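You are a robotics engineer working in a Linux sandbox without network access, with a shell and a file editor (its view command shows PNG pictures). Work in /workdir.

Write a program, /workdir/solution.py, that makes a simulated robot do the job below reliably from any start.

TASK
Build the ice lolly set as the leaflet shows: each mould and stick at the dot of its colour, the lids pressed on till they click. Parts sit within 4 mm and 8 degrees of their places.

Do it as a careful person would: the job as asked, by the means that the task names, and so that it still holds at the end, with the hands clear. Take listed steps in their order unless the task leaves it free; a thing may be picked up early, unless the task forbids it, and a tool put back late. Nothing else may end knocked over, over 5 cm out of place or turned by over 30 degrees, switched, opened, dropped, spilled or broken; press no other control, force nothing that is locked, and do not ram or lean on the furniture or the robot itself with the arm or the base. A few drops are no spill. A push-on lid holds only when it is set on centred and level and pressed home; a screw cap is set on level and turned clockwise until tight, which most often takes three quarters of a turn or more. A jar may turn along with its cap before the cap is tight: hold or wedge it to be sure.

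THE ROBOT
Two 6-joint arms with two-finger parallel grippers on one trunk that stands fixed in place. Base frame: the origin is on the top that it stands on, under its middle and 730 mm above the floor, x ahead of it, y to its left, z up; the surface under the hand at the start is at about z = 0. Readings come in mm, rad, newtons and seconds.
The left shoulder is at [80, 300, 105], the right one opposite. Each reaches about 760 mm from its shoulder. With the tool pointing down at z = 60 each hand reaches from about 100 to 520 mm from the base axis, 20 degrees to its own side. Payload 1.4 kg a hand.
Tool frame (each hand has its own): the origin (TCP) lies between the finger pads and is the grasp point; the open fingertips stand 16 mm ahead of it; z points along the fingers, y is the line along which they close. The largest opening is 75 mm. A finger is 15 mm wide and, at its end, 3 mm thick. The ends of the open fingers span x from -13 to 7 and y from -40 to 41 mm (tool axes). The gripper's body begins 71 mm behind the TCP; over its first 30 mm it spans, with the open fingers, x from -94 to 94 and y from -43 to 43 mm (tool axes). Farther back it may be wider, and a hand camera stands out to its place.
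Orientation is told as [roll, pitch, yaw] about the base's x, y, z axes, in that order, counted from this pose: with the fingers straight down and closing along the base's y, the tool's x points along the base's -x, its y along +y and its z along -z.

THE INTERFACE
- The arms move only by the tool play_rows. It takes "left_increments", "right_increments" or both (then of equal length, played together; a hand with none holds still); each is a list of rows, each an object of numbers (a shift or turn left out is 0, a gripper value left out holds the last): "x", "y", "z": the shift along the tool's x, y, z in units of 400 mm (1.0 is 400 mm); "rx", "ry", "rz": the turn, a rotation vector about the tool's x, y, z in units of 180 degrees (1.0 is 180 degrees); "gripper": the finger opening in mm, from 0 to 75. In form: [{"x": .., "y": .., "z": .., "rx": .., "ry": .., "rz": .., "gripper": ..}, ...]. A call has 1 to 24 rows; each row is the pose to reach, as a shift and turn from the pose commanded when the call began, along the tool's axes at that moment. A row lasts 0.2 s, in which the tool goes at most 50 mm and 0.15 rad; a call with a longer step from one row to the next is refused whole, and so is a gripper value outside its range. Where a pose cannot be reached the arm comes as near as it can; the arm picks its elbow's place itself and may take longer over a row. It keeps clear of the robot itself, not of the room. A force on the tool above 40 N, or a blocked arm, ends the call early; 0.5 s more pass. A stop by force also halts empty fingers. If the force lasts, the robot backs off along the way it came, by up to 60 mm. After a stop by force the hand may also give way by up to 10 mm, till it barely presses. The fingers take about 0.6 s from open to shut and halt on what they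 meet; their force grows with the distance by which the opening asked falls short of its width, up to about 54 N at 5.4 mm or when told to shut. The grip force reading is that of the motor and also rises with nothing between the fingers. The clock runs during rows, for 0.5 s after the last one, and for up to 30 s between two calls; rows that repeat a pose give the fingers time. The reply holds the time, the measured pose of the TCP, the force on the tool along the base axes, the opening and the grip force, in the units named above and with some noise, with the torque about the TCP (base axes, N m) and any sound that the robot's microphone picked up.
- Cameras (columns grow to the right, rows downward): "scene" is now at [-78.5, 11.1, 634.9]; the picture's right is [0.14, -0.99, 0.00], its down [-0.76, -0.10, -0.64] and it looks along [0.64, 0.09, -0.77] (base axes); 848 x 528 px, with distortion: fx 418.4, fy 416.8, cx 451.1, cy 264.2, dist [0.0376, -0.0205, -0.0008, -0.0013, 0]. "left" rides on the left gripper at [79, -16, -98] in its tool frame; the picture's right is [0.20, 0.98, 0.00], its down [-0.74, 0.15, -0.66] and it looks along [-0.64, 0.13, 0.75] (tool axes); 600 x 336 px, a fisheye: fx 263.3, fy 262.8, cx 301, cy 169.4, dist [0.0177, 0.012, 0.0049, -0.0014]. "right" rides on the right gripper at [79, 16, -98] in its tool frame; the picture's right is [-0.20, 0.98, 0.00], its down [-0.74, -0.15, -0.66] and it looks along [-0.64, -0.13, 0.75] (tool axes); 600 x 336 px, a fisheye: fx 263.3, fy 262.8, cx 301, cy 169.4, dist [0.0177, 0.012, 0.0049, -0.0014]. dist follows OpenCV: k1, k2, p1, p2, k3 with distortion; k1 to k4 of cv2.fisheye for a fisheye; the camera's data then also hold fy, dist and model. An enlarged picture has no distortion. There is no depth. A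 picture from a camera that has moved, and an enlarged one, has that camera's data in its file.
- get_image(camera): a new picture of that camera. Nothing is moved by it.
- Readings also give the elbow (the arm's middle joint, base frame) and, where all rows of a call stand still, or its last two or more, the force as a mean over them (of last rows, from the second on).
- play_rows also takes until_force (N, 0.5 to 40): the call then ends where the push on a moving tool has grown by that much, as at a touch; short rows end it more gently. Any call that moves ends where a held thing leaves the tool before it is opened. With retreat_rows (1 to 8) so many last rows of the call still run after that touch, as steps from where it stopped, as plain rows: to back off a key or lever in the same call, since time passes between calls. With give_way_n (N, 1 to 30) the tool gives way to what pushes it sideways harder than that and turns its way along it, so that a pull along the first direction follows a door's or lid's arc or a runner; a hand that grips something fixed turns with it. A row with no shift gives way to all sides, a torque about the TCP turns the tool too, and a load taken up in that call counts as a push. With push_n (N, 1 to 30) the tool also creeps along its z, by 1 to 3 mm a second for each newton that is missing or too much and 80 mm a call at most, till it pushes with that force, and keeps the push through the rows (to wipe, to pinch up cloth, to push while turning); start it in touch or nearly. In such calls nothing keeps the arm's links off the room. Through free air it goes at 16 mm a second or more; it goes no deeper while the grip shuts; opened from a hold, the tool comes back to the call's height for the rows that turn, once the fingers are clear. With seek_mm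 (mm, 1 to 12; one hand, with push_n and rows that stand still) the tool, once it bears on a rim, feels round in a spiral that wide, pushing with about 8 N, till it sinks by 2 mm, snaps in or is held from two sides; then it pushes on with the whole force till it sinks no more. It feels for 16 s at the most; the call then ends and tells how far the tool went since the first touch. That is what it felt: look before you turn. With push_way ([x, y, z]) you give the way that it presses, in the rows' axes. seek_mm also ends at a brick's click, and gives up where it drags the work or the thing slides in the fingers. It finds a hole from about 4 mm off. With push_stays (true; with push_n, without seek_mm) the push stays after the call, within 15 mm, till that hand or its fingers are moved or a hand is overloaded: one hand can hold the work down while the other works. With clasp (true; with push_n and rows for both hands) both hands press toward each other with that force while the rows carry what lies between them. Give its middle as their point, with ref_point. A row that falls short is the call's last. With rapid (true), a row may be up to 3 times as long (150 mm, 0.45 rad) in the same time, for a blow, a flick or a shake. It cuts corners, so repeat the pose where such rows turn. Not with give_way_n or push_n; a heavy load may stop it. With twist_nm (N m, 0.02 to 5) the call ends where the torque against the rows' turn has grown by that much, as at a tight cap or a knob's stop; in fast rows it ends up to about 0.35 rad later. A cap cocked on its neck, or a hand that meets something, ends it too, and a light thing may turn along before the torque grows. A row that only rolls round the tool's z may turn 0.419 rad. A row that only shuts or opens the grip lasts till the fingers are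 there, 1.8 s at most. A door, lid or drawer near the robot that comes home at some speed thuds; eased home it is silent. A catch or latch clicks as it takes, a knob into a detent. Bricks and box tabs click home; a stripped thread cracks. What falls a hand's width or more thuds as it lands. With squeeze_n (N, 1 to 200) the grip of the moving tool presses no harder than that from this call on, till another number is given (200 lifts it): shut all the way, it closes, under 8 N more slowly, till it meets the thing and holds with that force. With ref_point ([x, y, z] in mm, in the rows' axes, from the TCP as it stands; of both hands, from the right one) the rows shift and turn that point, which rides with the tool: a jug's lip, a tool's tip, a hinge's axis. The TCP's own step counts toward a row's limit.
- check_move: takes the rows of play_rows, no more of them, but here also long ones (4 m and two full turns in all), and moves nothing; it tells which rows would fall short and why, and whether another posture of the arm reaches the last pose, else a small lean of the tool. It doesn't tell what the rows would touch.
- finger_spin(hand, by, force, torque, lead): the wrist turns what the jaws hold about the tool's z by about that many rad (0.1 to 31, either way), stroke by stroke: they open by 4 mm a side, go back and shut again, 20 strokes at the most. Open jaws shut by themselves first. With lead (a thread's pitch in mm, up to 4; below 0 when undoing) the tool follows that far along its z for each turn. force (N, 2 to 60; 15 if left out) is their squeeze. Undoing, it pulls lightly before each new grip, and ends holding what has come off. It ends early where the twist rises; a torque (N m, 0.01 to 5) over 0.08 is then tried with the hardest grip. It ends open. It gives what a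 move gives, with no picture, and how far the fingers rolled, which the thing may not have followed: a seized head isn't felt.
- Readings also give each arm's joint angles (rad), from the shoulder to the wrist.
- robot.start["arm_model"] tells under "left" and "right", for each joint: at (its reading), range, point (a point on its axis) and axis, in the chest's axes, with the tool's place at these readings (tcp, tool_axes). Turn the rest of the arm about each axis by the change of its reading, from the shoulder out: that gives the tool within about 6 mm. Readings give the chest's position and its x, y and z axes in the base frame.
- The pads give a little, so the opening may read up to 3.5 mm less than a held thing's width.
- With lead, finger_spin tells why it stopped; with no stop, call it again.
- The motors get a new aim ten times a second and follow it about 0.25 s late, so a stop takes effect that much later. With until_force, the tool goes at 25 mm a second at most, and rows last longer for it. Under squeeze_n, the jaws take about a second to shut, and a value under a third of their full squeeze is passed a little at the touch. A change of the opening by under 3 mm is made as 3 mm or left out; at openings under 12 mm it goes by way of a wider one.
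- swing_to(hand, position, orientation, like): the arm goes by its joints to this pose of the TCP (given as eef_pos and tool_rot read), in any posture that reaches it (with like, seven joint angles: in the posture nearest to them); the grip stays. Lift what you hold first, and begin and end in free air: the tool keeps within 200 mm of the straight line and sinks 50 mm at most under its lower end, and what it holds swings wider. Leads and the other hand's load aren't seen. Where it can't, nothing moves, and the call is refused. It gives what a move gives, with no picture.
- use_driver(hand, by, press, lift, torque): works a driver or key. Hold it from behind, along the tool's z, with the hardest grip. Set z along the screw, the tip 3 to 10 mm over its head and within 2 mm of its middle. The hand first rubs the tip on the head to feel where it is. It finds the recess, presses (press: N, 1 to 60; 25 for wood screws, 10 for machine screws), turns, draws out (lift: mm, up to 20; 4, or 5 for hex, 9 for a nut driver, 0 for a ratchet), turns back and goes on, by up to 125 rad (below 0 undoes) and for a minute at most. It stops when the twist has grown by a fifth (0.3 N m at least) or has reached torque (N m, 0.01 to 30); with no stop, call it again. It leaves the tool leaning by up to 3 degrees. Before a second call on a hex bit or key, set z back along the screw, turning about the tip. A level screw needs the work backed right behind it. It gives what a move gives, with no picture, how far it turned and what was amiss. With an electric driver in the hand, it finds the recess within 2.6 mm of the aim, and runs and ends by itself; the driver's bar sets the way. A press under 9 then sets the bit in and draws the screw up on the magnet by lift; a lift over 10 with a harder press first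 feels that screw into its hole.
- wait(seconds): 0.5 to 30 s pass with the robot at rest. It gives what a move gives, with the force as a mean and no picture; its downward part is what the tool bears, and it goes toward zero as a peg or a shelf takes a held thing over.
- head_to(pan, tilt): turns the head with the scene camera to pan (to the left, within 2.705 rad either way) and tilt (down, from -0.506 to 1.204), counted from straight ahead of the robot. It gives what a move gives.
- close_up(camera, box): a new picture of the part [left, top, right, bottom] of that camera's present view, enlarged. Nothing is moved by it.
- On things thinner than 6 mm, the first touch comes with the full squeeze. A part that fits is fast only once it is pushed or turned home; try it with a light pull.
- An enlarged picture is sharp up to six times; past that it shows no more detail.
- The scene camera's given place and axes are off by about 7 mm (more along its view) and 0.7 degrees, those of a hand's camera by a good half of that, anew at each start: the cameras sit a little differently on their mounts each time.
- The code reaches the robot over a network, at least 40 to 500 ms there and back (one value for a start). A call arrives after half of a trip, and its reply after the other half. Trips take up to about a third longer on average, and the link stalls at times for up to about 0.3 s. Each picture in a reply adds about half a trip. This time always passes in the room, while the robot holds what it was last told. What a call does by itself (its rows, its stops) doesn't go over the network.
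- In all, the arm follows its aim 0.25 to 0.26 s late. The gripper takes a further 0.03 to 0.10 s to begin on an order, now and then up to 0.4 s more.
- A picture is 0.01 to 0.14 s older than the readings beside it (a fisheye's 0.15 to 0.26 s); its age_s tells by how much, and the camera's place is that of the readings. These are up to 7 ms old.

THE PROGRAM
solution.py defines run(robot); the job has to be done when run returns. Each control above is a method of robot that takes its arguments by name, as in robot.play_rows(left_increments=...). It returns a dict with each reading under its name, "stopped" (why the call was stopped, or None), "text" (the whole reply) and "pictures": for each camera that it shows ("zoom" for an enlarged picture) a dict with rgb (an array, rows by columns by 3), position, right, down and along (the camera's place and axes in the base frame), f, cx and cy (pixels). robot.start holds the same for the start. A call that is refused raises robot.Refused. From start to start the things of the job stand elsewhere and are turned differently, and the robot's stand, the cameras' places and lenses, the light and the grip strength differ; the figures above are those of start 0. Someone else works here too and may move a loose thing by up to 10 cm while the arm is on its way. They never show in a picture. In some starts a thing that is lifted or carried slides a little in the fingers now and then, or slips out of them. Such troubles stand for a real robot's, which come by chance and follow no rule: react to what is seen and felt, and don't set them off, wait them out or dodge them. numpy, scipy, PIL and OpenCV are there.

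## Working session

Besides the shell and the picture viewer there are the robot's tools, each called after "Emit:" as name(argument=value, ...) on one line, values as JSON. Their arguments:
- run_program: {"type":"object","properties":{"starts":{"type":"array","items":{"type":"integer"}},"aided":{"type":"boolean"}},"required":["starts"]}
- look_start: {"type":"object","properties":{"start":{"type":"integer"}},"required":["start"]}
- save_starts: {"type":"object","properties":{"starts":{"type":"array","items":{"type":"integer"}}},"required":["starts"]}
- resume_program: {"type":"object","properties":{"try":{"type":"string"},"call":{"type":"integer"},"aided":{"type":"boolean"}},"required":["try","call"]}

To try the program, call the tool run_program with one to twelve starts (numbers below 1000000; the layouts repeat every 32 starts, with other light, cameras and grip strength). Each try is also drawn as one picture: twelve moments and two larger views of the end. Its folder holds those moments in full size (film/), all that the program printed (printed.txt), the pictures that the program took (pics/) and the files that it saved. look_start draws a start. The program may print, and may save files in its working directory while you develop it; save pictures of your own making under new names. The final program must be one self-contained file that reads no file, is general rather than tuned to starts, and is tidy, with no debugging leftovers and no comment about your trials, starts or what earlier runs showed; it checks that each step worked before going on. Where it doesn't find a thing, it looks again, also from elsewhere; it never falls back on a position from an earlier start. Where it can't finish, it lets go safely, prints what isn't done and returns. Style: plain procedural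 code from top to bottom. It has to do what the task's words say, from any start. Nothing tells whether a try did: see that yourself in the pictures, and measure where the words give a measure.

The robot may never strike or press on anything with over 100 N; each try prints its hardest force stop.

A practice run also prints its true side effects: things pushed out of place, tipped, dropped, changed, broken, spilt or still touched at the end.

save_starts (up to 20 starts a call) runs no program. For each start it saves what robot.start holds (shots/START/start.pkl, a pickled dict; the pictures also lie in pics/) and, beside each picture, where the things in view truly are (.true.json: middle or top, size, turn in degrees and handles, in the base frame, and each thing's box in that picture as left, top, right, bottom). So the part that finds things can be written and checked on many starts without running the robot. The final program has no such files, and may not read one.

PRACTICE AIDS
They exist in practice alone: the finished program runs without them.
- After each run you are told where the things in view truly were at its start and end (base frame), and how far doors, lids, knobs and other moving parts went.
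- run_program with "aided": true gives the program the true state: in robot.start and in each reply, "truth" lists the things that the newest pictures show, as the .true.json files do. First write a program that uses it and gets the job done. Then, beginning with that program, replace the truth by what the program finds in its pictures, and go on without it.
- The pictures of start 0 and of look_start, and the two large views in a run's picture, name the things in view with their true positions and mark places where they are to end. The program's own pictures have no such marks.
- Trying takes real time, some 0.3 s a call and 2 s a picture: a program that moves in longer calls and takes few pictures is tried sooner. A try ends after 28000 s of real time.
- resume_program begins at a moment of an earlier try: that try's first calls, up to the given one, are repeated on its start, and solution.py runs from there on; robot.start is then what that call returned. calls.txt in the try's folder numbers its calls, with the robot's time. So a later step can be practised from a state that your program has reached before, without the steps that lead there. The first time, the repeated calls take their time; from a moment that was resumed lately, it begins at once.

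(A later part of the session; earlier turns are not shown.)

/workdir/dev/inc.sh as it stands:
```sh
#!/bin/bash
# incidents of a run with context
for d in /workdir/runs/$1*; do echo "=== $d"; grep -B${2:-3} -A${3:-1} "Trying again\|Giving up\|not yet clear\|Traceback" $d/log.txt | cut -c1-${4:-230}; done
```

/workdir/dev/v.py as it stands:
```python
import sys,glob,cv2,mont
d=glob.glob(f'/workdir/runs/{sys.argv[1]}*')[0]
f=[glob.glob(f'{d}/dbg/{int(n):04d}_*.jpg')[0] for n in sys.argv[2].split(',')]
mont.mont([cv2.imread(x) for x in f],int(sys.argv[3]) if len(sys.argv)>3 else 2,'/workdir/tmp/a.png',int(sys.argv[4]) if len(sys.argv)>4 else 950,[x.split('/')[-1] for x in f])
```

```bash
cd /workdir; cat src/p6*.py; cat dev/debug.py
```

```text
# ---------------------------------------------------------------- keeping clear

def balls_of(item):
    return placed(item.T, item.shape.balls)


def arm_balls(arm, angles, opening, loaded=False):
    links = arm.fix @ link_poses(angles, arm.hand)
    parts = arm_parts(arm, links, opening)[:5]
    if loaded:
        parts.append(thing(arm.held.kind, T=links[..., 6, :, :] @ arm.grasp))
    return np.concatenate([balls_of(part) for part in parts], -2)


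def clearance(balls, things, most=40.0):
    """For each set of balls, how near it comes to any of the things."""
    flat = balls.reshape(-1, 4).astype(np.float32)
    gaps = np.full(len(flat), most, np.float32)
    for item in things:
        M = inv(item.T).astype(np.float32)
        local = flat[:, :3] @ M[:3, :3].T + M[:3, 3]
        outside = np.abs(local - np.float32(item.shape.middle)) - np.float32(item.shape.half)
        near = np.flatnonzero(np.maximum(np.maximum(outside[:, 0], outside[:, 1]), outside[:, 2]) - flat[:, 3] < gaps)
        local, least = local[near].T, gaps[near] + flat[near, 3]
        for middle, half in zip(np.float32(item.shape.box_middles), np.float32(item.shape.box_halves)):
            outside = np.abs(local - middle[:, None]) - half[:, None]
            least = np.minimum(least, norm(np.maximum(outside, 0), axis=0) + np.minimum(outside.max(0), 0))
        gaps[near] = least - flat[near, 3]
    return gaps.reshape(balls.shape[:-1]).min(-1, initial=most)


def other_arm(job, arm):
    return job.arms["left" if arm.hand == "right" else "right"]


def obstacles(job, but=None):
    return job.room + [item for item in everything(job) if item is not but]


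# ---------------------------------------------------------------- moving

class Stuck(Exception):
    """A step did not work."""


PARKED = np.array([0, -0.6, 1.25, 1.45, 0, 0])


def take_in(job, reply):
    for hand, arm in job.arms.items():
        note_tool(arm, read_tool(reply, hand))
        arm.opening = reply[hand + "_opening"]
    job.clicks += "snap" in reply["text"] or "click" in reply["text"]
    job.touching = "leant on" in reply["text"]


def swing(job, arm):
    """Rows count from the commanded pose, which a stop leaves unknown. This commands it outright, where that can be done."""
    T = tool_pose(arm.command, arm.hand) @ inv(FINGERS_DOWN)
    turn = np.array([np.arctan2(T[2, 1], T[2, 2]), -np.arcsin(T[2, 0]), heading(T[:3, 0])])
    with suppress(job.robot.Refused):
        take_in(job, job.robot.swing_to(hand=arm.hand, position=T[:3, 3].tolist(), orientation=turn.tolist()))
        arm.astray = False


def rows_for(arm, commands):
    return [dict(zip(("x", "y", "z", "rx", "ry", "rz"), np.r_[step[:3, 3] / 400, turn_of(step) / np.pi].tolist()))
            for step in inv(tool_pose(arm.command, arm.hand)) @ tool_pose(commands, arm.hand)]


def allowed(job, arm, T):
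    """Whether the robot lets the tool go to this pose, as it keeps clear of itself."""
    rows = rows_for(arm, motor_angles(arm, link_angles(arm, T))[None])
    return "no clear posture" not in job.robot.check_move(**{arm.hand + "_increments": rows})["text"]


def play(job, arm, commands, opening=None, **options):
    """Takes the motors through these angles, a row for each."""
    commands = between(arm, [arm.command, *commands], 40)[1:]
    for part in np.split(commands, range(24, len(commands), 24)):
        rows = rows_for(arm, part)
        if opening is not None:
            rows[0]["gripper"] = float(np.clip(opening, 0, 75))
        try:
            reply = job.robot.play_rows(**{arm.hand + "_increments": rows}, **options)
        except job.robot.Refused as why:
            raise Stuck(f"the {arm.hand} arm refuses: {why}")
        take_in(job, reply)
        if reply["stopped"] or "out of reach" in reply["text"]:
            arm.command, arm.astray = arm.q, True
            raise Stuck(f"the {arm.hand} arm was stopped: {reply['stopped'] or 'out of reach'}")
        arm.command = part[-1]


def between(arm, corners, step):
    """Postures from corner to corner, so close that the tool goes about step mm from one to the next."""
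    way = [corners[0]]
    for a, b in zip(corners, corners[1:]):
        tools = tool_pose(np.linspace(a, b, 7), arm.hand)
        length = 6 * (np.array([gap_between(A, B) for A, B in zip(tools, tools[1:])]) * (1, 280)).max()
        way += list(np.linspace(a, b, int(max(length, 150 * np.abs(b - a).max()) / step) + 2)[1:])
    return np.array(way)


def route(job, arm, goal, opening):
    """Postures from the present one to the goal that keep clear of everything, and their clearances."""
    things = obstacles(job, arm.held) + parts_now(other_arm(job, arm))
    up = -np.eye(6)[1]
    vias = [[]] + [[arm.angles + a * up, goal + b * up] for a, b in ((0.1, 0.1), (0.22, 0.22), (0.4, 0.4), (0.6, 0.6))]
    for _ in range(60):
        lifts, shake = job.random.uniform(0, 0.5, (2, 1)), job.random.normal(0, (0.15, 0.05, 0.15, 0.2, 0.2, 0.2), (2, 6))
        vias.append(list(np.array([arm.angles, goal]) + lifts * up + shake * job.random.uniform(0.2, 1.5)))
    trials = []
    for via in vias:
        way = between(arm, [arm.angles] + [np.clip(q, JOINT_LOW + 0.08, JOINT_HIGH - 0.08) for q in via] + [goal], 11)
        gaps = clearance(arm_balls(arm, way, opening, arm.held is not None), things, 80) - arm.doubt
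        gaps = np.minimum(gaps, body_room(way - arm.zero))
        gone = 2.0 * np.arange(len(way))
        wanted = np.minimum(22, np.minimum(gaps[0] + gone, gaps[-1] + gone[::-1]) - 2)
        trials.append(((wanted - gaps).max(), way, gaps))
        if trials[-1][0] <= 0:
            break
    _, way, gaps = min(trials, key=lambda trial: trial[0])
    if gaps.min() < min(6, gaps[0] - 1.5, gaps[-1] - 1.5):
        raise Stuck(f"the {arm.hand} arm has no free way")
    return way, gaps


def yielding(arm, angles, force):
    """How far the soft joints have to be commanded past this posture to push down with this force."""
    links = arm.fix @ link_poses(angles, arm.hand)
    point = links[6, :3, 3] if arm.held is None else carry(links[6] @ arm.grasp, arm.held.shape.middle)
    return joint_torques(links, point, -Z * force) / STIFFNESS


def drive(job, arm, way, opening=None, force=0):
    """Takes the links through these postures. Each command leads its joint by what the friction will keep back."""
    gone, commands = np.zeros(6), []
    for before, angles in zip([arm.angles, *way], way):
        gone = angles - before + gone * (gone * (angles - before) > 0)
        friction = FRICTION + PLAY + DRAG * np.abs(weight_torques(angles, arm.hand))
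        lead = friction * np.tanh(gone / (0.2 * DEG)) + yielding(arm, angles, force)
        commands.append(motor_angles(arm, angles) + arm.bias + lead)
    if joint_room(np.array(commands)).min() < -0.06:
        raise Stuck(f"the {arm.hand} arm cannot reach that far")
    play(job, arm, np.clip(commands, JOINT_LOW + 0.005, JOINT_HIGH - 0.005), opening)
    if np.abs(way[-1] - arm.angles).max() < 0.7 * DEG:
        arm.bias = np.clip(arm.bias + 0.2 * (way[-1] - arm.angles), -0.4 * DEG, 0.4 * DEG)


def travel(job, arm, goal, opening=None):
    """Goes to a posture through free air, slowly where it comes near to things."""
    if arm.astray:
        swing(job, arm)
    arm.fix = arm.stand
    way, gaps = route(job, arm, goal, max(arm.opening, opening or 0))
    kept = [k for k in range(1, len(way)) if k % 3 == 0 or gaps[max(k - 2, 0):k + 3].min() < 25 or k >= len(way) - 2]
    drive(job, arm, way[kept], opening)
    check_hold(arm)


def park(job, arm):
    if np.abs(arm.angles - PARKED).max() > 0.15:
        travel(job, arm, PARKED)


def park_both(job):
    for arm in job.arms.values():
        park(job, arm)


def reach(job, arm, T, step=10, force=0):
    """Goes straight to a pose nearby, bearing down with this force."""
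    distance, angle = gap_between(arm.T, T)
    count = int(max(distance / step, angle / 0.06)) + 1
    drive(job, arm, link_angles(arm, np.array([blend(arm.T, T, (k + 1) / count) for k in range(count)])), force=force)


def settle(job, arm, T, within=0.7, tries=4):
    """Reaches till the fingers, or the foot of what they hold, are there. Gives what is left to go."""
    point = np.zeros(3) if arm.held is None else arm.grasp[:3, 3]
    for _ in range(tries):
        reach(job, arm, T)
        if job.touching:
            raise Stuck(f"the {arm.hand} arm touches something")
        left = carry(T, point) - carry(arm.T, point)
        if norm(left * (1, 1, 0.4)) < within and gap_between(arm.T, T)[1] < within * DEG:
            break
    return left


def set_fingers(job, arm, opening, squeeze=200):
    play(job, arm, [arm.command] * 2, opening, squeeze_n=squeeze)


def lost_hold(arm):
    return arm.held is not None and arm.opening < min(3, arm.width - 3)


def check_hold(arm):
    if lost_hold(arm):
        raise Stuck(f"the {arm.held.colour} {arm.held.kind} has left the fingers")


# ---------------------------------------------------------------- calibrating an arm

def viewpoints(job, arm, points, count):
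    """Postures, unlike one another, from which the hand's camera sees most of the points past the fingers."""
    yaw, tilt, swing, across, down, far = job.random.uniform((-2.4, -0.4, -0.5, -0.6, -0.45, 170),
                                                             (2.4, 0.6, 0.5, 0.6, 0.4, 340), (20000, 6)).T
    tools = spin(Z, yaw) @ spin(Y, -tilt) @ spin(X, swing) @ FINGERS_DOWN
    cameras = tools @ arm.mount @ spin(Y, across) @ spin(X, -down)
    tools[:, :3, 3] = points.mean(0) - cameras[:, :3, 3] - far[:, None] * cameras[:, :3, 2]
    angles = link_angles(arm, tools)
    view = wide_view(job, arm.hand)
    uv = project(view, (inv(tools @ arm.mount) @ np.c_[points, np.ones(len(points))].T)[:, :3].transpose(0, 2, 1))
    fingers = cv2.dilate(covered(view, parts_now(arm)[:3], view.image.shape[:2]), np.ones((15, 15)))
    shown = in_picture(view, uv, 25) & (np.abs(uv[..., 0] - view.lens["cx"]) < 230)
    shown[shown] = fingers[tuple(np.int32(uv[shown]).T[::-1])] == 0
    angles = angles[(room_at(angles) > 0.12) & (np.abs(angles[:, 4]) < 0.7) & (shown.mean(1) > 0.85)][:500]
    angles = angles[clearance(arm_balls(arm, angles, arm.opening), obstacles(job), 80) > 50]
    chosen = [np.median(angles, 0)] if len(angles) else []
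    for _ in range(min(count, len(angles))):
        apart = norm((angles[:, None] - chosen) * (3, 2, 2, 1.5, 1.5, 1), axis=2).min(1)
        chosen.append(angles[apart.argmin() if len(chosen) == 1 else apart.argmax()])
    return chosen[1:]


def fit_arm(job, arm, sightings):
    """The joints' zeros, the camera's mount and the arm's stand that explain where its camera was seen to be."""
    doubt = np.r_[np.full(6, 0.04), spread(3, 3, 0.35, 0.35), spread(1.5, 0.5, 0.1, 0.35)]

    def misfit(x):
        arm.zero, arm.mount, arm.stand = x[:6], arm.told_mount @ pose(x[6:9], x[9:12]), nudge(job.base.T, x[12:])
        cameras = [arm.stand @ tool_pose(angles + arm.zero, arm.hand) @ arm.mount for angles, _ in sightings]
        offs = [offset(job.base.T, seen @ inv(camera)) for (_, seen), camera in zip(sightings, cameras)]
        return np.r_[(offs / spread(0.5, 0.5, 0.25, 0.15)).ravel(), x / doubt]

    misfit(least_squares(misfit, np.zeros(18), x_scale=doubt, loss="soft_l1", f_scale=2).x)
    arm.fix = arm.stand
    note_tool(arm, tool_pose(arm.q, arm.hand))


def calibrate(job, arm):
    """Looks at the base from several sides to learn where the camera and fingers truly are; says whether it could."""
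    dots, sightings, arm.doubt = dots_on(job.base, job.dots), [], 30
    points = np.vstack([carry(job.base.T, square(PLATE, 270, 70))] + [dot.T[:3, 3] for dot in dots])
    set_fingers(job, arm, 15)
    for angles in viewpoints(job, arm, points, 14):
        travel(job, arm, angles)
        take_in(job, job.robot.wait(seconds=0.5))
        view = wide_view(job, arm.hand)
        seen = base_by_dots(job, view)
        if seen is None:
            continue
        view.T = job.base.T @ inv(seen) @ view.T
        fit([view], [job.base] + dots, [freedom([view], job.base.T, spread(8, 15, 3, 3))], everything(job),
            (6, 4, 3, 2, 1.5, 1, 0.7, 0.5))
        if job.base.match > 0.55:
            sightings.append((arm.angles - arm.zero, view.T))
            fit_arm(job, arm, sightings)
            arm.doubt = max(0, 24 - 6 * len(sightings))
        if len(sightings) == 8:
            break
    park(job, arm)
    return len(sightings) >= 5




# ======== development hooks
import pickle as _pk, os as _os, time as _tm, copy as _cp, traceback as _tb, json as _js
np.set_printoptions(precision=1, suppress=True, linewidth=200)
_CFG = _js.loads('''CFGTEXT''')
_LOG = open('log.txt', 'w', buffering=1)
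_G = Record(n=0, t=0, job=None, t0=_tm.time(), k=0, pics=[])
_print = print
def _p(*a): _print(f'[{_G.n} {_G.t:.0f}s {_tm.time()-_G.t0:.0f}r]', *a, file=_LOG)
class _Robot:
    def __init__(s, r): s.r = r; s.start = r.start; s.Refused = r.Refused
    def __getattr__(s, name):
        f = getattr(s.r, name)
        def call(**k):
            out = f(**k); _G.n += 1; _G.t = out.get('t', _G.t); _G.last = out
            if name in ('close_up', 'get_image'): _G.pics = _G.pics[-1:] + [out['pictures']]
            if name == 'play_rows':
                extra = [l for l in out['text'].split('\n') if not l.startswith(('left_', 'right_', 't:', 'chest', 'head'))]
                extra = [l for l in extra if l.strip() and not l.startswith(('stops so far', 'hardest'))]
                if 'heard' in out['text'] and _CFG.get('keys'): _p(list(out))
                extra = [l for l in extra if 'joints allow' not in l]
                if (extra and _CFG.get('text')) or out['stopped'] or any(w in out['text'] for w in ('sound', 'short', 'click', 'thud', 'leant', 'heard')): _p('   TEXT', extra)
            return out
        return call
def _say(t): return f"{t.colour} {t.kind} {middle_of(t)} yaw {np.degrees(heading(t.T[:3,1]))-90:.1f} tilt {np.degrees(np.arccos(np.clip(t.T[2,2],-1,1))):.1f} m {getattr(t,'match',0):.2f}/{getattr(t,'seen',0):.0f}"
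def _six(v): return np.r_[v[:3], np.degrees(v[3:])]
def _overlay(view, things, scene):
    im = (255 * np.clip(view.image / np.percentile(view.image, 99.5), 0, 1) ** .75).astype(np.uint8)[..., ::-1].copy()
    for t in things:
        for u, v in edge_points(view, t, scene, 6).uv: cv2.circle(im, (int(u * 16), int(v * 16)), 13, (255, 0, 255) if t.colour != 'purple' else (0, 255, 0), -1, cv2.LINE_AA, 4)
    return cv2.resize(im, (im.shape[1] * 500 // im.shape[0], 500), interpolation=cv2.INTER_AREA)
def _shot(views, things, scene, tag):
    _os.makedirs('dbg', exist_ok=True)
    cv2.imwrite(f'dbg/{_G.n:04d}_{tag}.jpg', np.hstack([_overlay(v, things, scene) for v in views]), [1, 88])
def _wrap(name):
    def deco(new):
        old = globals()[name]; globals()[name] = lambda *a, **k: new(old, *a, **k)
    return deco
def _slim(v):
    v = _cp.copy(v); v.image = np.float16(v.image); return v
@_wrap('look')
def _(old, job, arm, points, targets, freedoms, *a):
    T0, g0, fix0 = arm.T, arm.grasp, arm.fix
    pre = _pk.dumps((_bare(job), arm.hand, points, targets, freedoms, a)) if _CFG.get('keep') else 0
    views = old(job, arm, points, targets, freedoms, *a)
    who = _tb.extract_stack()[-3].name
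    _p('  look', who, 'hand', _six(offset(pose(T0[:3, 3]), arm.T @ inv(T0))), '|', *[_six(f.moved) for f in freedoms[:2]], '|', *[f'{t.kind} {t.match:.2f}/{t.seen:.0f}' for t in targets])
    _shot(views, targets, everything(job), who)
    _pk.dump((_G.n, who, arm.hand, targets[0].kind, arm.q, arm.trail, fix0, arm.fix, arm.T, arm.grasp), open('looks.pkl', 'ab'))
    if _CFG.get('keep'): _pk.dump((pre, _G.pics[-2:], who), open(f'dbg/{_G.n:04d}.pkl', 'wb'))
    return views
@_wrap('find_stand')
def _(old, job):
    T = job.base.T; r = old(job); _p('  stand', _six(offset(T, job.base.T @ inv(T))), f'{job.base.match:.2f}'); return r
@_wrap('fit_arm')
def _(old, job, arm, s):
    before = _six(offset(job.base.T, s[-1][1] @ inv(arm.T @ arm.mount))); old(job, arm, s)
    _p('  cal', arm.hand, len(s), f'm {job.base.match:.2f} pred', before, 'after', _six(offset(job.base.T, s[-1][1] @ inv(arm.T @ arm.mount))))
@_wrap('calibrate')
def _(old, job, arm):
    if _CFG.get('survey'):
        _save(job, 'job_0.pkl'); v = wide_view(job, 'scene'); _shot([v], job.parts + [job.base], everything(job), 'survey'); raise SystemError('done')
    r = old(job, arm); _p('calibrated', arm.hand, 'zero', np.degrees(arm.zero), 'mount', _six(offset(np.eye(4), inv(arm.told_mount) @ arm.mount)), 'stand', _six(offset(job.base.T, arm.stand))); return r
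@_wrap('settle')
def _(old, job, arm, T, *a):
    n = _G.n; left = old(job, arm, T, *a)
    _p('    settle', a, 'x', _G.n - n, f'z {T[2,3]:.1f} left', left, f'{np.degrees(gap_between(arm.T,T)[1]):.1f}deg F', np.array(_G.last[arm.hand + '_force'])); return left
@_wrap('reach')
def _(old, job, arm, T, *a, **k):
    P = arm.T[:3, 3]; old(job, arm, T, *a, **k)
    if _CFG.get('reach'): _p('      reach', T[:3, 3] - P, 'err', T[:3, 3] - arm.T[:3, 3], f'{np.degrees(gap_between(arm.T,T)[1]):.1f}deg bias', np.round(np.degrees(arm.bias) * 100))
@_wrap('route')
def _(old, job, arm, *a):
    way, gaps = old(job, arm, *a); _p('    route', arm.hand, len(way), f'gaps {gaps[0]:.0f} {gaps.min():.0f} {gaps[-1]:.0f}', way[-1]); return way, gaps
@_wrap('set_fingers')
def _(old, job, arm, *a):
    old(job, arm, *a); _p('    fingers', *a, '->', arm.opening, _G.last[arm.hand + '_grip_force'])
@_wrap('press')
def _(old, job, arm, f):
    z = arm.T[:3, 3].copy(); old(job, arm, f); _p('    press', f, 'moved', arm.T[:3, 3] - z, 'high', arm.held and round(arm.held.T[2, 3] - 81, 1), 'clicks', job.clicks)
@_wrap('survey')
def _(old, job, *a):
    n = len(job.parts); old(job, *a)
    _p('survey', a, 'missing', [(c, missing(job, c)) for c in WANTED if missing(job, c)])
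    for t in job.parts[n:]: _p('   ', _say(t))
@_wrap('choose')
def _(old, job, seats):
    plan = old(job, seats)
    if hasattr(plan, 'shift'): _p('PLAN DRAG', _say(plan.item), plan.arm.hand, plan.cost, plan.shift[:2, 3], (plan.item.T @ plan.touch)[:3, 2] * 100); return plan
    T = plan.item.T @ plan.grip.coming
    _p('PLAN', _say(plan.item), 'x', plan.x, plan.arm.hand, f'cost {plan.cost:.1f} skew {np.degrees(gap_between(plan.grip.tool, plan.grip.coming)[1]):.0f} tilt {np.degrees(np.arccos(-T[2,2])):.0f}', [f'{g.width:.0f} {g.tool[:3, 3]} {g.tool[:3, 2]}' for g in [plan.grip] + ([plan.second] if plan.meeting is not None else [])], 'meet' if plan.meeting is not None else '')
    return plan
@_wrap('place')
def _(old, job, arm, x):
    item = arm.held
    try: old(job, arm, x)
    finally: _p('PLACED' if item.seat is not None else 'FAILED', _say(item), 'off', carry(inv(drawn_pose(job, item.kind, x)), middle_of(item)) - item.shape.middle)
def print(*a): _p('PRINT', *a); _print(*a)
@_wrap('forget')
def _(old, job, item):
    _p('FORGET', _tb.extract_stack()[-3].name, _say(item)); old(job, item)
def _bare(job):
    j = _cp.copy(job); j.robot = None; j.lenses = {c: Record(lens=v.lens, image=np.zeros(v.image.shape[:2] + (0,))) for c, v in job.lenses.items()}
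    return j
def _save(job, name): _pk.dump(_bare(job), open(name, 'wb'))
@_wrap('take_stock')
def _(old, job):
    _G.job = job; _save(job, f'job_{_G.n}.pkl')
    if (empty_seats(job) or [[0]])[0][0] == _CFG.get('until') or _G.k >= _CFG.get('seats', 99): raise SystemError('done')
    _G.k += 1; old(job)
def _load(name):
    job = _pk.load(open(name, 'rb'))
    for t in job.room + everything(job): t.shape = SHAPES[t.kind]; t.__dict__.setdefault('shifts', 0)
    for a in job.arms.values(): a.__dict__.setdefault('astray', False)
    if hasattr(job, 'scene_fix'): job.scene_mount = inv(inv(job.scene_fix) @ job.scene_T) @ job.scene_T
    return job
_run = run
def run(robot):
    robot = _Robot(robot)
    try:
        if _CFG.get('resume'):
            job = _load(_CFG['resume']); job.robot = robot; _G.n = int(_CFG['resume'].split('_')[-1][:-4])
            if _CFG.get('exp'): exec(open(_CFG['exp']).read(), globals()); experiment(job)
            else: build(job); finish(job)
        else: _run(robot)
    except SystemError: pass
    except Exception: print(_tb.format_exc()[-700:])
    finally:
        _p('END', _tb.format_exc()[-1500:])
        if _G.job: print('seated', sum(t.seat is not None for t in _G.job.parts), 'calls', _G.n, f'real {_tm.time()-_G.t0:.0f}')
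```

```bash
cd /workdir; grep -n "PLAN\|PLACED\|FAILED\|PRINT" runs/048_start84/log.txt | cut -c1-220 | sed -n 15,60p; python dev/v.py 048_start84 399,414,428,439,458,487,853,870 2 800
```

```text
216:[345 371s 398r] PLAN green mould [388.8 443.3  37.5] yaw -203.0 tilt 0.0 m 0.98/176 x -100 left cost 4.8 skew 11 tilt 46 ['22 [ 0.  10.3 75.2] [ 0.  -0.7 -0.7]'] 
237:[376 408s 431r] PLACED green mould [433.6  83.3  49.8] yaw 73.0 tilt 0.2 m 0.85/211 off [0.4 0.6 0.3]
238:[378 408s 433r] PLAN white lid [245.  120.2   7.5] yaw 82.5 tilt 0.0 m 0.98/227 x 60 left cost 2.9 skew 0 tilt 21 ['48 [-1.7  0.  20.5] [ 0.4  0.  -0.9]'] 
264:[424 471s 500r] FAILED white lid [383.6 -74.7  87.7] yaw -107.6 tilt 2.1 m 0.55/179 off [ 6.2 -2.8 -0.8]
265:[424 471s 500r] PRINT Trying again: the left arm was stopped: stopped in row 6 (left hand): the arm was blocked; the commanded pose is now the measured one
278:[454 512s 543r] FAILED white lid [390.8 -75.2  89.2] yaw -107.4 tilt 2.4 m 0.60/176 off [4.7 4.6 0.7]
279:[454 512s 543r] PRINT Trying again: the left arm was stopped: stopped in row 24 (left hand): the arm was blocked; the commanded pose is now the measured one
301:[504 552s 594r] FAILED white lid [388.8 -70.8 112.7] yaw -106.1 tilt 0.1 m 0.75/165 off [ 1.   2.  24.1]
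302:[504 552s 594r] PRINT Trying again: the white lid does not go in
309:[519 574s 620r] PLAN white lid [183.1 -49.5   8.1] yaw 9.7 tilt 0.8 m 0.99/220 x 60 right cost 2.5 skew 0 tilt 18 ['48 [-5.6  0.  20.8] [ 0.3  0.  -0.9]'] 
331:[557 619s 663r] PLACED white lid [388.  -70.7  88.6] yaw 74.1 tilt 0.2 m 0.84/218 off [1.1 0.5 0.1]
332:[559 619s 666r] PLAN white lid [339.4 206.4  16.5] yaw -0.4 tilt 0.0 m 0.93/228 x 20 left cost 3.1 skew 0 tilt 14 ['48 [ 0.4  0.  20.5] [-0.2  0.  -1. ]'] 
359:[606 670s 718r] PLACED white lid [399.8 -32.4  88.4] yaw 73.5 tilt 0.3 m 0.94/196 off [ 1.   2.1 -0.1]
360:[608 670s 720r] PLAN white lid [393.5 206.2  16.5] yaw -0.2 tilt 0.0 m 0.93/227 x -20 left cost 3.2 skew 0 tilt 9 ['48 [-0.3  0.  21. ] [-0.2  0.  -1. ]'] 
392:[670 731s 790r] PLACED white lid [410.7   6.2  88.8] yaw 73.3 tilt 0.4 m 0.98/198 off [0.9 1.9 0.3]
393:[672 731s 792r] PLAN white lid [447.6 205.9  16.5] yaw -0.2 tilt 0.0 m 0.94/225 x -60 left cost 3.4 skew 0 tilt 15 ['48 [-4.4  0.  19.1] [ 0.3  0.  -1. ]'] 
413:[707 768s 828r] PLACED white lid [422.5  44.9  89.7] yaw -107.2 tilt 0.3 m 0.97/243 off [0.3 1.4 1.2]
414:[709 768s 830r] PLAN white lid [501.6 205.6  16.5] yaw -0.2 tilt 0.0 m 0.94/225 x -100 left cost 3.4 skew 0 tilt 19 ['48 [-5.5  0.  20.2] [ 0.3  0.  -0.9]'] 
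434:[738 801s 864r] PLACED white lid [434.1  83.   89.2] yaw -106.7 tilt 0.1 m 0.98/230 off [0.9 1.1 0.6]
435:[740 801s 868r] PLAN yellow stick [393.7 284.   58. ] yaw -0.3 tilt 0.0 m 0.93/139 x 20 left cost 2.7 skew 0 tilt 50 ['24 [-8.2  0.  85.3] [ 0.8  0.  -0.6]'] 
457:[771 834s 902r] PLACED yellow stick [400.4 -33.1  84.9] yaw -104.8 tilt 0.7 m 0.69/165 off [ 1.5  2.1 -0.1]
458:[773 834s 908r] PLAN purple stick [285.5 284.5  58. ] yaw -0.2 tilt 0.0 m 0.90/146 x None left cost 3.2 skew 0 tilt 15 ['24 [-3.1  0.  84.7] [ 0.3  0.  -1. ]'] 
477:[801 863s 938r] PLAN purple stick [393.7 284.1  58. ] yaw -0.3 tilt 0.0 m 0.84/281 x 60 left cost 2.9 skew 0 tilt 48 ['24 [-2.8  0.  80.8] [ 0.7  0.  -0.7]'] 
499:[834 896s 972r] PLACED purple stick [389.3 -70.8  85. ] yaw -106.1 tilt 0.7 m 0.95/104 off [0.7 1.9 0. ]
500:[836 896s 979r] PLAN red stick [501.7 283.5  58. ] yaw -0.3 tilt 0.0 m 1.00/79 x None left cost 3.5 skew 0 tilt 28 ['24 [-2.9  0.  82.2] [ 0.5  0.  -0.9]'] 
517:[867 932s 1007r] PRINT Trying again: the red stick does not go into the holder
530:[895 952s 1033r] PLAN red stick [392.5 284.3  58. ] yaw -0.3 tilt 0.0 m 0.88/280 x -20 left cost 3.0 skew 0 tilt 52 ['24 [-4.4  0.  81.9] [ 0.8  0.  -0.6]'] 
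552:[926 981s 1064r] PLACED red stick [410.9   5.4  84.9] yaw -105.1 tilt 0.4 m 0.80/152 off [ 1.8  1.9 -0.2]
553:[928 981s 1082r] PLAN orange stick [338.5 284.6  58. ] yaw -0.2 tilt 0.0 m 0.89/252 x -60 left cost 5.0 skew 0 tilt 27 ['10 [ 0.   5.8 88. ] [ 0.  -0.5 -0.9]'] 
575:[960 1030s 1121r] PLACED orange stick [423.2  44.8  85.3] yaw 74.1 tilt 0.3 m 0.99/166 off [0.4 1.5 0.3]
576:[962 1030s 1142r] PLAN green stick [446.6 284.2  58. ] yaw -0.3 tilt 0.0 m 0.30/145 x None left cost 5.3 skew 0 tilt 19 ['24 [-2.7  0.  82.6] [ 0.3  0.  -0.9]'] 
598:[997 1082s 1192r] PLAN green stick [338.5 284.7  58. ] yaw -0.3 tilt 0.0 m 0.92/296 x -100 left cost 5.0 skew 0 tilt 25 ['10 [ 0.   5.9 88.9] [ 0.  -0.4 -0.9]'] 
620:[1028 1127s 1227r] PLACED green stick [434.3  83.4  85.1] yaw 74.0 tilt 0.2 m 1.00/165 off [0.5 1.3 0.1]
621:[1030 1127s 1228r] PLAN pink filler [ 641.1 -302.8   32. ] yaw 1.4 tilt 0.0 m 0.97/209 x 102 right cost 2.6 skew 0 tilt 45 ['38 [-2.9  0.  58.1] [ 0.7 -0.  -0.7]'] 
642:[1064 1163s 1258r] PLACED pink filler [ 377.9 -111.7   64.8] yaw 53.5 tilt 0.3 m 0.77/188 off [ 1.2  2.3 -1.2]
644:[1068 1168s 1262r] PRINT The set is built.
647:[1068 1168s 1262r] PRINT seated 19 calls 1068 real 1262
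```

View /workdir/tmp/a.png

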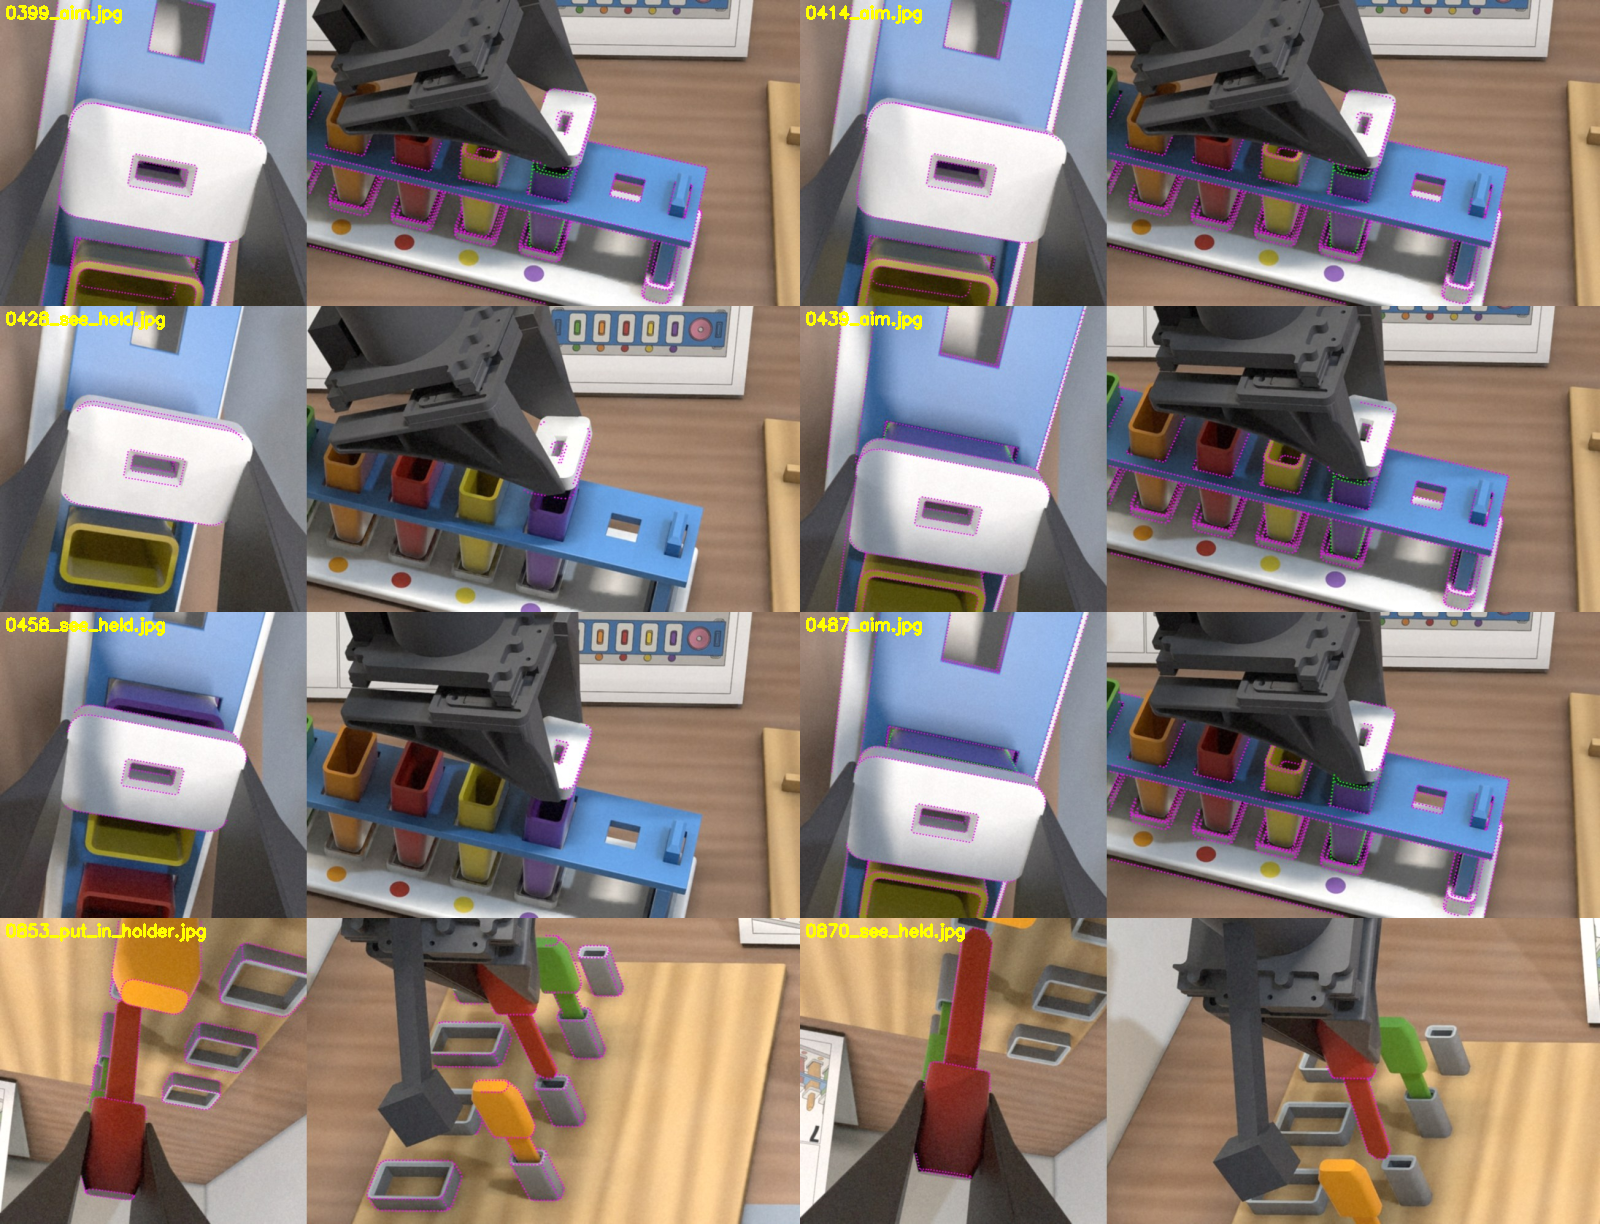

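```bash
cd /workdir; sed -n 238,252p runs/048_start84/log.txt | cut -c1-220; dev/inc.sh 048_start91 6 3 200 | head -70
```

```text
[378 408s 433r] PLAN white lid [245.  120.2   7.5] yaw 82.5 tilt 0.0 m 0.98/227 x 60 left cost 2.9 skew 0 tilt 21 ['48 [-1.7  0.  20.5] [ 0.4  0.  -0.9]'] 
[378 408s 434r]     route left 53 gaps 24 24 35 [-1.   0.3  1.8  1.3  0.2 -0.6]
[380 414s 436r]     settle (3, 2) x 1 z 57.5 left [-0.5 -0.8 -1.3] 0.1deg F [-0.6  0.5  1. ]
[382 414s 438r]   look come_to hand [ 0.4 -0.8 -1.9 -0.  -0.  -0.2] | [-0.4 -0.3  0.3 -0.3  0.6 -0.7] | lid 0.99/287
[383 416s 438r]     settle (1.5, 3) x 1 z 44.8 left [-1.1  0.1 -1.1] 0.3deg F [-0.6 -1.   1.4]
[385 418s 439r]     settle (1.1, 4) x 2 z 20.8 left [-0.4  0.4 -0.3] 0.2deg F [-1.8  3.9  0.1]
[386 419s 440r]     fingers 0 45 -> 47.2 40.4
[389 421s 442r]   look see_held hand [ 1.6  2.1  1.2  0.  -0.1 -0.1] | [-0.9  0.8  1.  -1.1 -8.7  0.6] | lid 0.92/221
[389 421s 443r]     route left 92 gaps 44 21 21 [-0.6  0.6  1.3  1.1 -0.5  2. ]
[393 429s 450r]   stand [ 0.1 -0.  -0.   0.   0.   0. ] 0.22
[395 429s 453r]   look aim hand [ 0.6 -1.2 -1.   0.1 -0.4  0.1] | [ 0.2  0.1 -0.3  0.3 -0.2  0.3] [-0.2  0.1  0.   0.   0.  -0.1] | lid 0.56/185 base 0.40/589 deck 0.96/905 mould 0.82/80 mould 0.80/122
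[396 431s 454r]     settle (2, 2) x 1 z 122.9 left [ 0.3 -0.1  1.1] 0.3deg F [ 2.1 -2.1  0.7]
[397 431s 454r]     settle (1.2, 3) x 1 z 113.9 left [ 0.4 -0.2 -0.4] 0.2deg F [ 2.7 -1.8  0.7]
[399 431s 456r]   look aim hand [ 1.1 -1.1  0.4  0.1 -0.   0. ] | [-0.1  0.   0.1  0.2  0.1  0.1] [ 0.  -0.2  0.   0.  -0.   0. ] | lid 0.59/165 base 0.39/607 deck 0.96/867 mould 0.79/71 mould 0.72/108
[400 433s 457r]     settle (0.6, 7) x 1 z 111.1 left [ 0.5 -0.2 -0.4] 0.1deg F [ 2.6 -1.2  1. ]
=== /workdir/runs/048_start91
[1081 882s 944r]   look see_held hand [ 0.5  0.7  1.3 -0.1 -0.2  0. ] | [-0.6  0.1  1.5  0.1 -0.3  0. ] | lid 0.75/236
[1081 882s 945r]     route left 61 gaps 8 8 16 [-0.7  0.1  1.8  0.8  0.5  0.7]
[1085 890s 954r]   stand [-0.   0.1  0.   0.   0.   0. ] 0.29
[1087 890s 956r]   look aim hand [-0.5 -1.4 -1.1  0.  -0.  -0.2] | [-0.   0.   0.1  0.1 -0.   0.1] [-0.1 -0.2  0.   0.   0.  -0. ] | lid 0.50/68 base 0.26/421 frame 0.90/82 deck 0.88/668 mould 0.67/88
[1089 890s 959r]   look see_held hand [-0.1 -0.2 -0.1  0.   0.   0. ] | [-0.3  0.2  0.4 -0.  -0.1  0.1] | lid 0.49/68
[1089 890s 961r] FAILED white lid [389.7  96.4 118.1] yaw -261.1 tilt 0.6 m 0.49/68 off [ 3.7 -0.7 29.6]
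[1089 890s 961r] PRINT Trying again: the white lid does not show in the fingers
[1092 895s 965r]   look see_held hand [0.  0.1 0.7 0.  0.  0. ] | [-0.4  0.2  0.5 -0.  -0.1  0.1] | lid 0.50/69
[1092 895s 967r]     route left 2 gaps 18 17 17 [-0.7  0.1  1.8  0.8  0.5  0.7]
[1095 898s 970r]   stand [ 0.1  0.1  0.   0.  -0.  -0. ] 0.28
--
[1099 898s 975r]   look see_held hand [0.4 0.2 0.3 0.  0.  0. ] | [ 0.6 -0.1 -0.9 -0.1  0.1 -0.2] | lid 0.57/70
[1100 902s 978r]     settle (2, 2) x 1 z 117.5 left [ 0.7 -0.7  1.2] 0.2deg F [ 0.1 -1.2  1.9]
[1103 904s 980r]     settle (1.2, 3) x 3 z 108.5 left [-0.   0.4 -0.1] 0.1deg F [-1.2  1.3 -1.8]
[1105 904s 982r]   look aim hand [-0.7 -0.3 -0.3  0.1  0.1 -0.1] | [-0.8  0.2  1.2  0.  -0.2  0.1] [ 0.1 -0.1  0.   0.   0.  -0.1] | lid 0.51/67 base 0.28/518 frame 0.97/87 deck 0.98/611 mould 0.72/87
[1107 904s 984r]   look see_held hand [ 0.4  0.4  0.4 -0.   0.   0. ] | [ 0.4 -0.1 -0.7 -0.1  0.1 -0.2] | lid 0.54/67
[1107 904s 986r] FAILED white lid [390.6  99.8  99.2] yaw -261.0 tilt 0.2 m 0.54/67 off [ 0.4  0.8 10.7]
[1107 904s 986r] PRINT Trying again: the white lid does not show in the fingers
[1111 910s 990r]   look see_held hand [ 0.3  0.3  1.2  0.1  0.1 -0. ] | [ 1.2 -0.5 -2.7  0.3 -2.3  0.4] | lid 0.49/71
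[1111 910s 992r]     route left 3 gaps 33 17 17 [-0.7  0.1  1.8  0.8  0.5  0.7]
[1114 912s 995r]   stand [0.  0.1 0.  0.  0.  0. ] 0.28
[1116 912s 998r]   look aim hand [-1.1 -1.2 -0.9  0.  -0.2 -0.1] | [ 0.   0.1 -0.   0.1  0.   0.2] [-0.1 -0.   0.   0.   0.   0. ] | lid 0.49/68 base 0.24/422 frame 0.96/78 deck 0.98/674 mould 0.74/74
[1118 912s 1000r]   look see_held hand [-0.1 -0.  -0.   0.   0.   0. ] | [-0.   0.1 -0.   0.  -0.  -0. ] | lid 0.53/69
[1118 912s 1002r] FAILED white lid [390.5  99.5 115.7] yaw -261.1 tilt 0.2 m 0.53/69 off [ 0.7  0.6 27.2]
[1118 912s 1002r] PRINT Trying again: the white lid does not show in the fingers
[1121 917s 1006r]   look see_held hand [-0.1 -0.   0.3  0.   0.   0. ] | [-0.1  0.1  0.1 -0.  -0.1  0. ] | lid 0.51/69
[1121 917s 1015r]     route left 52 gaps 18 18 47 [-1.2  0.1  2.1  0.3 -0.2 -0.2]
[1123 929s 1021r]     settle (1.5, 3) x 1 z 22.9 left [ 0.1  0.5 -0.4] 0.1deg F [-0.2 -0.3  2.4]
```

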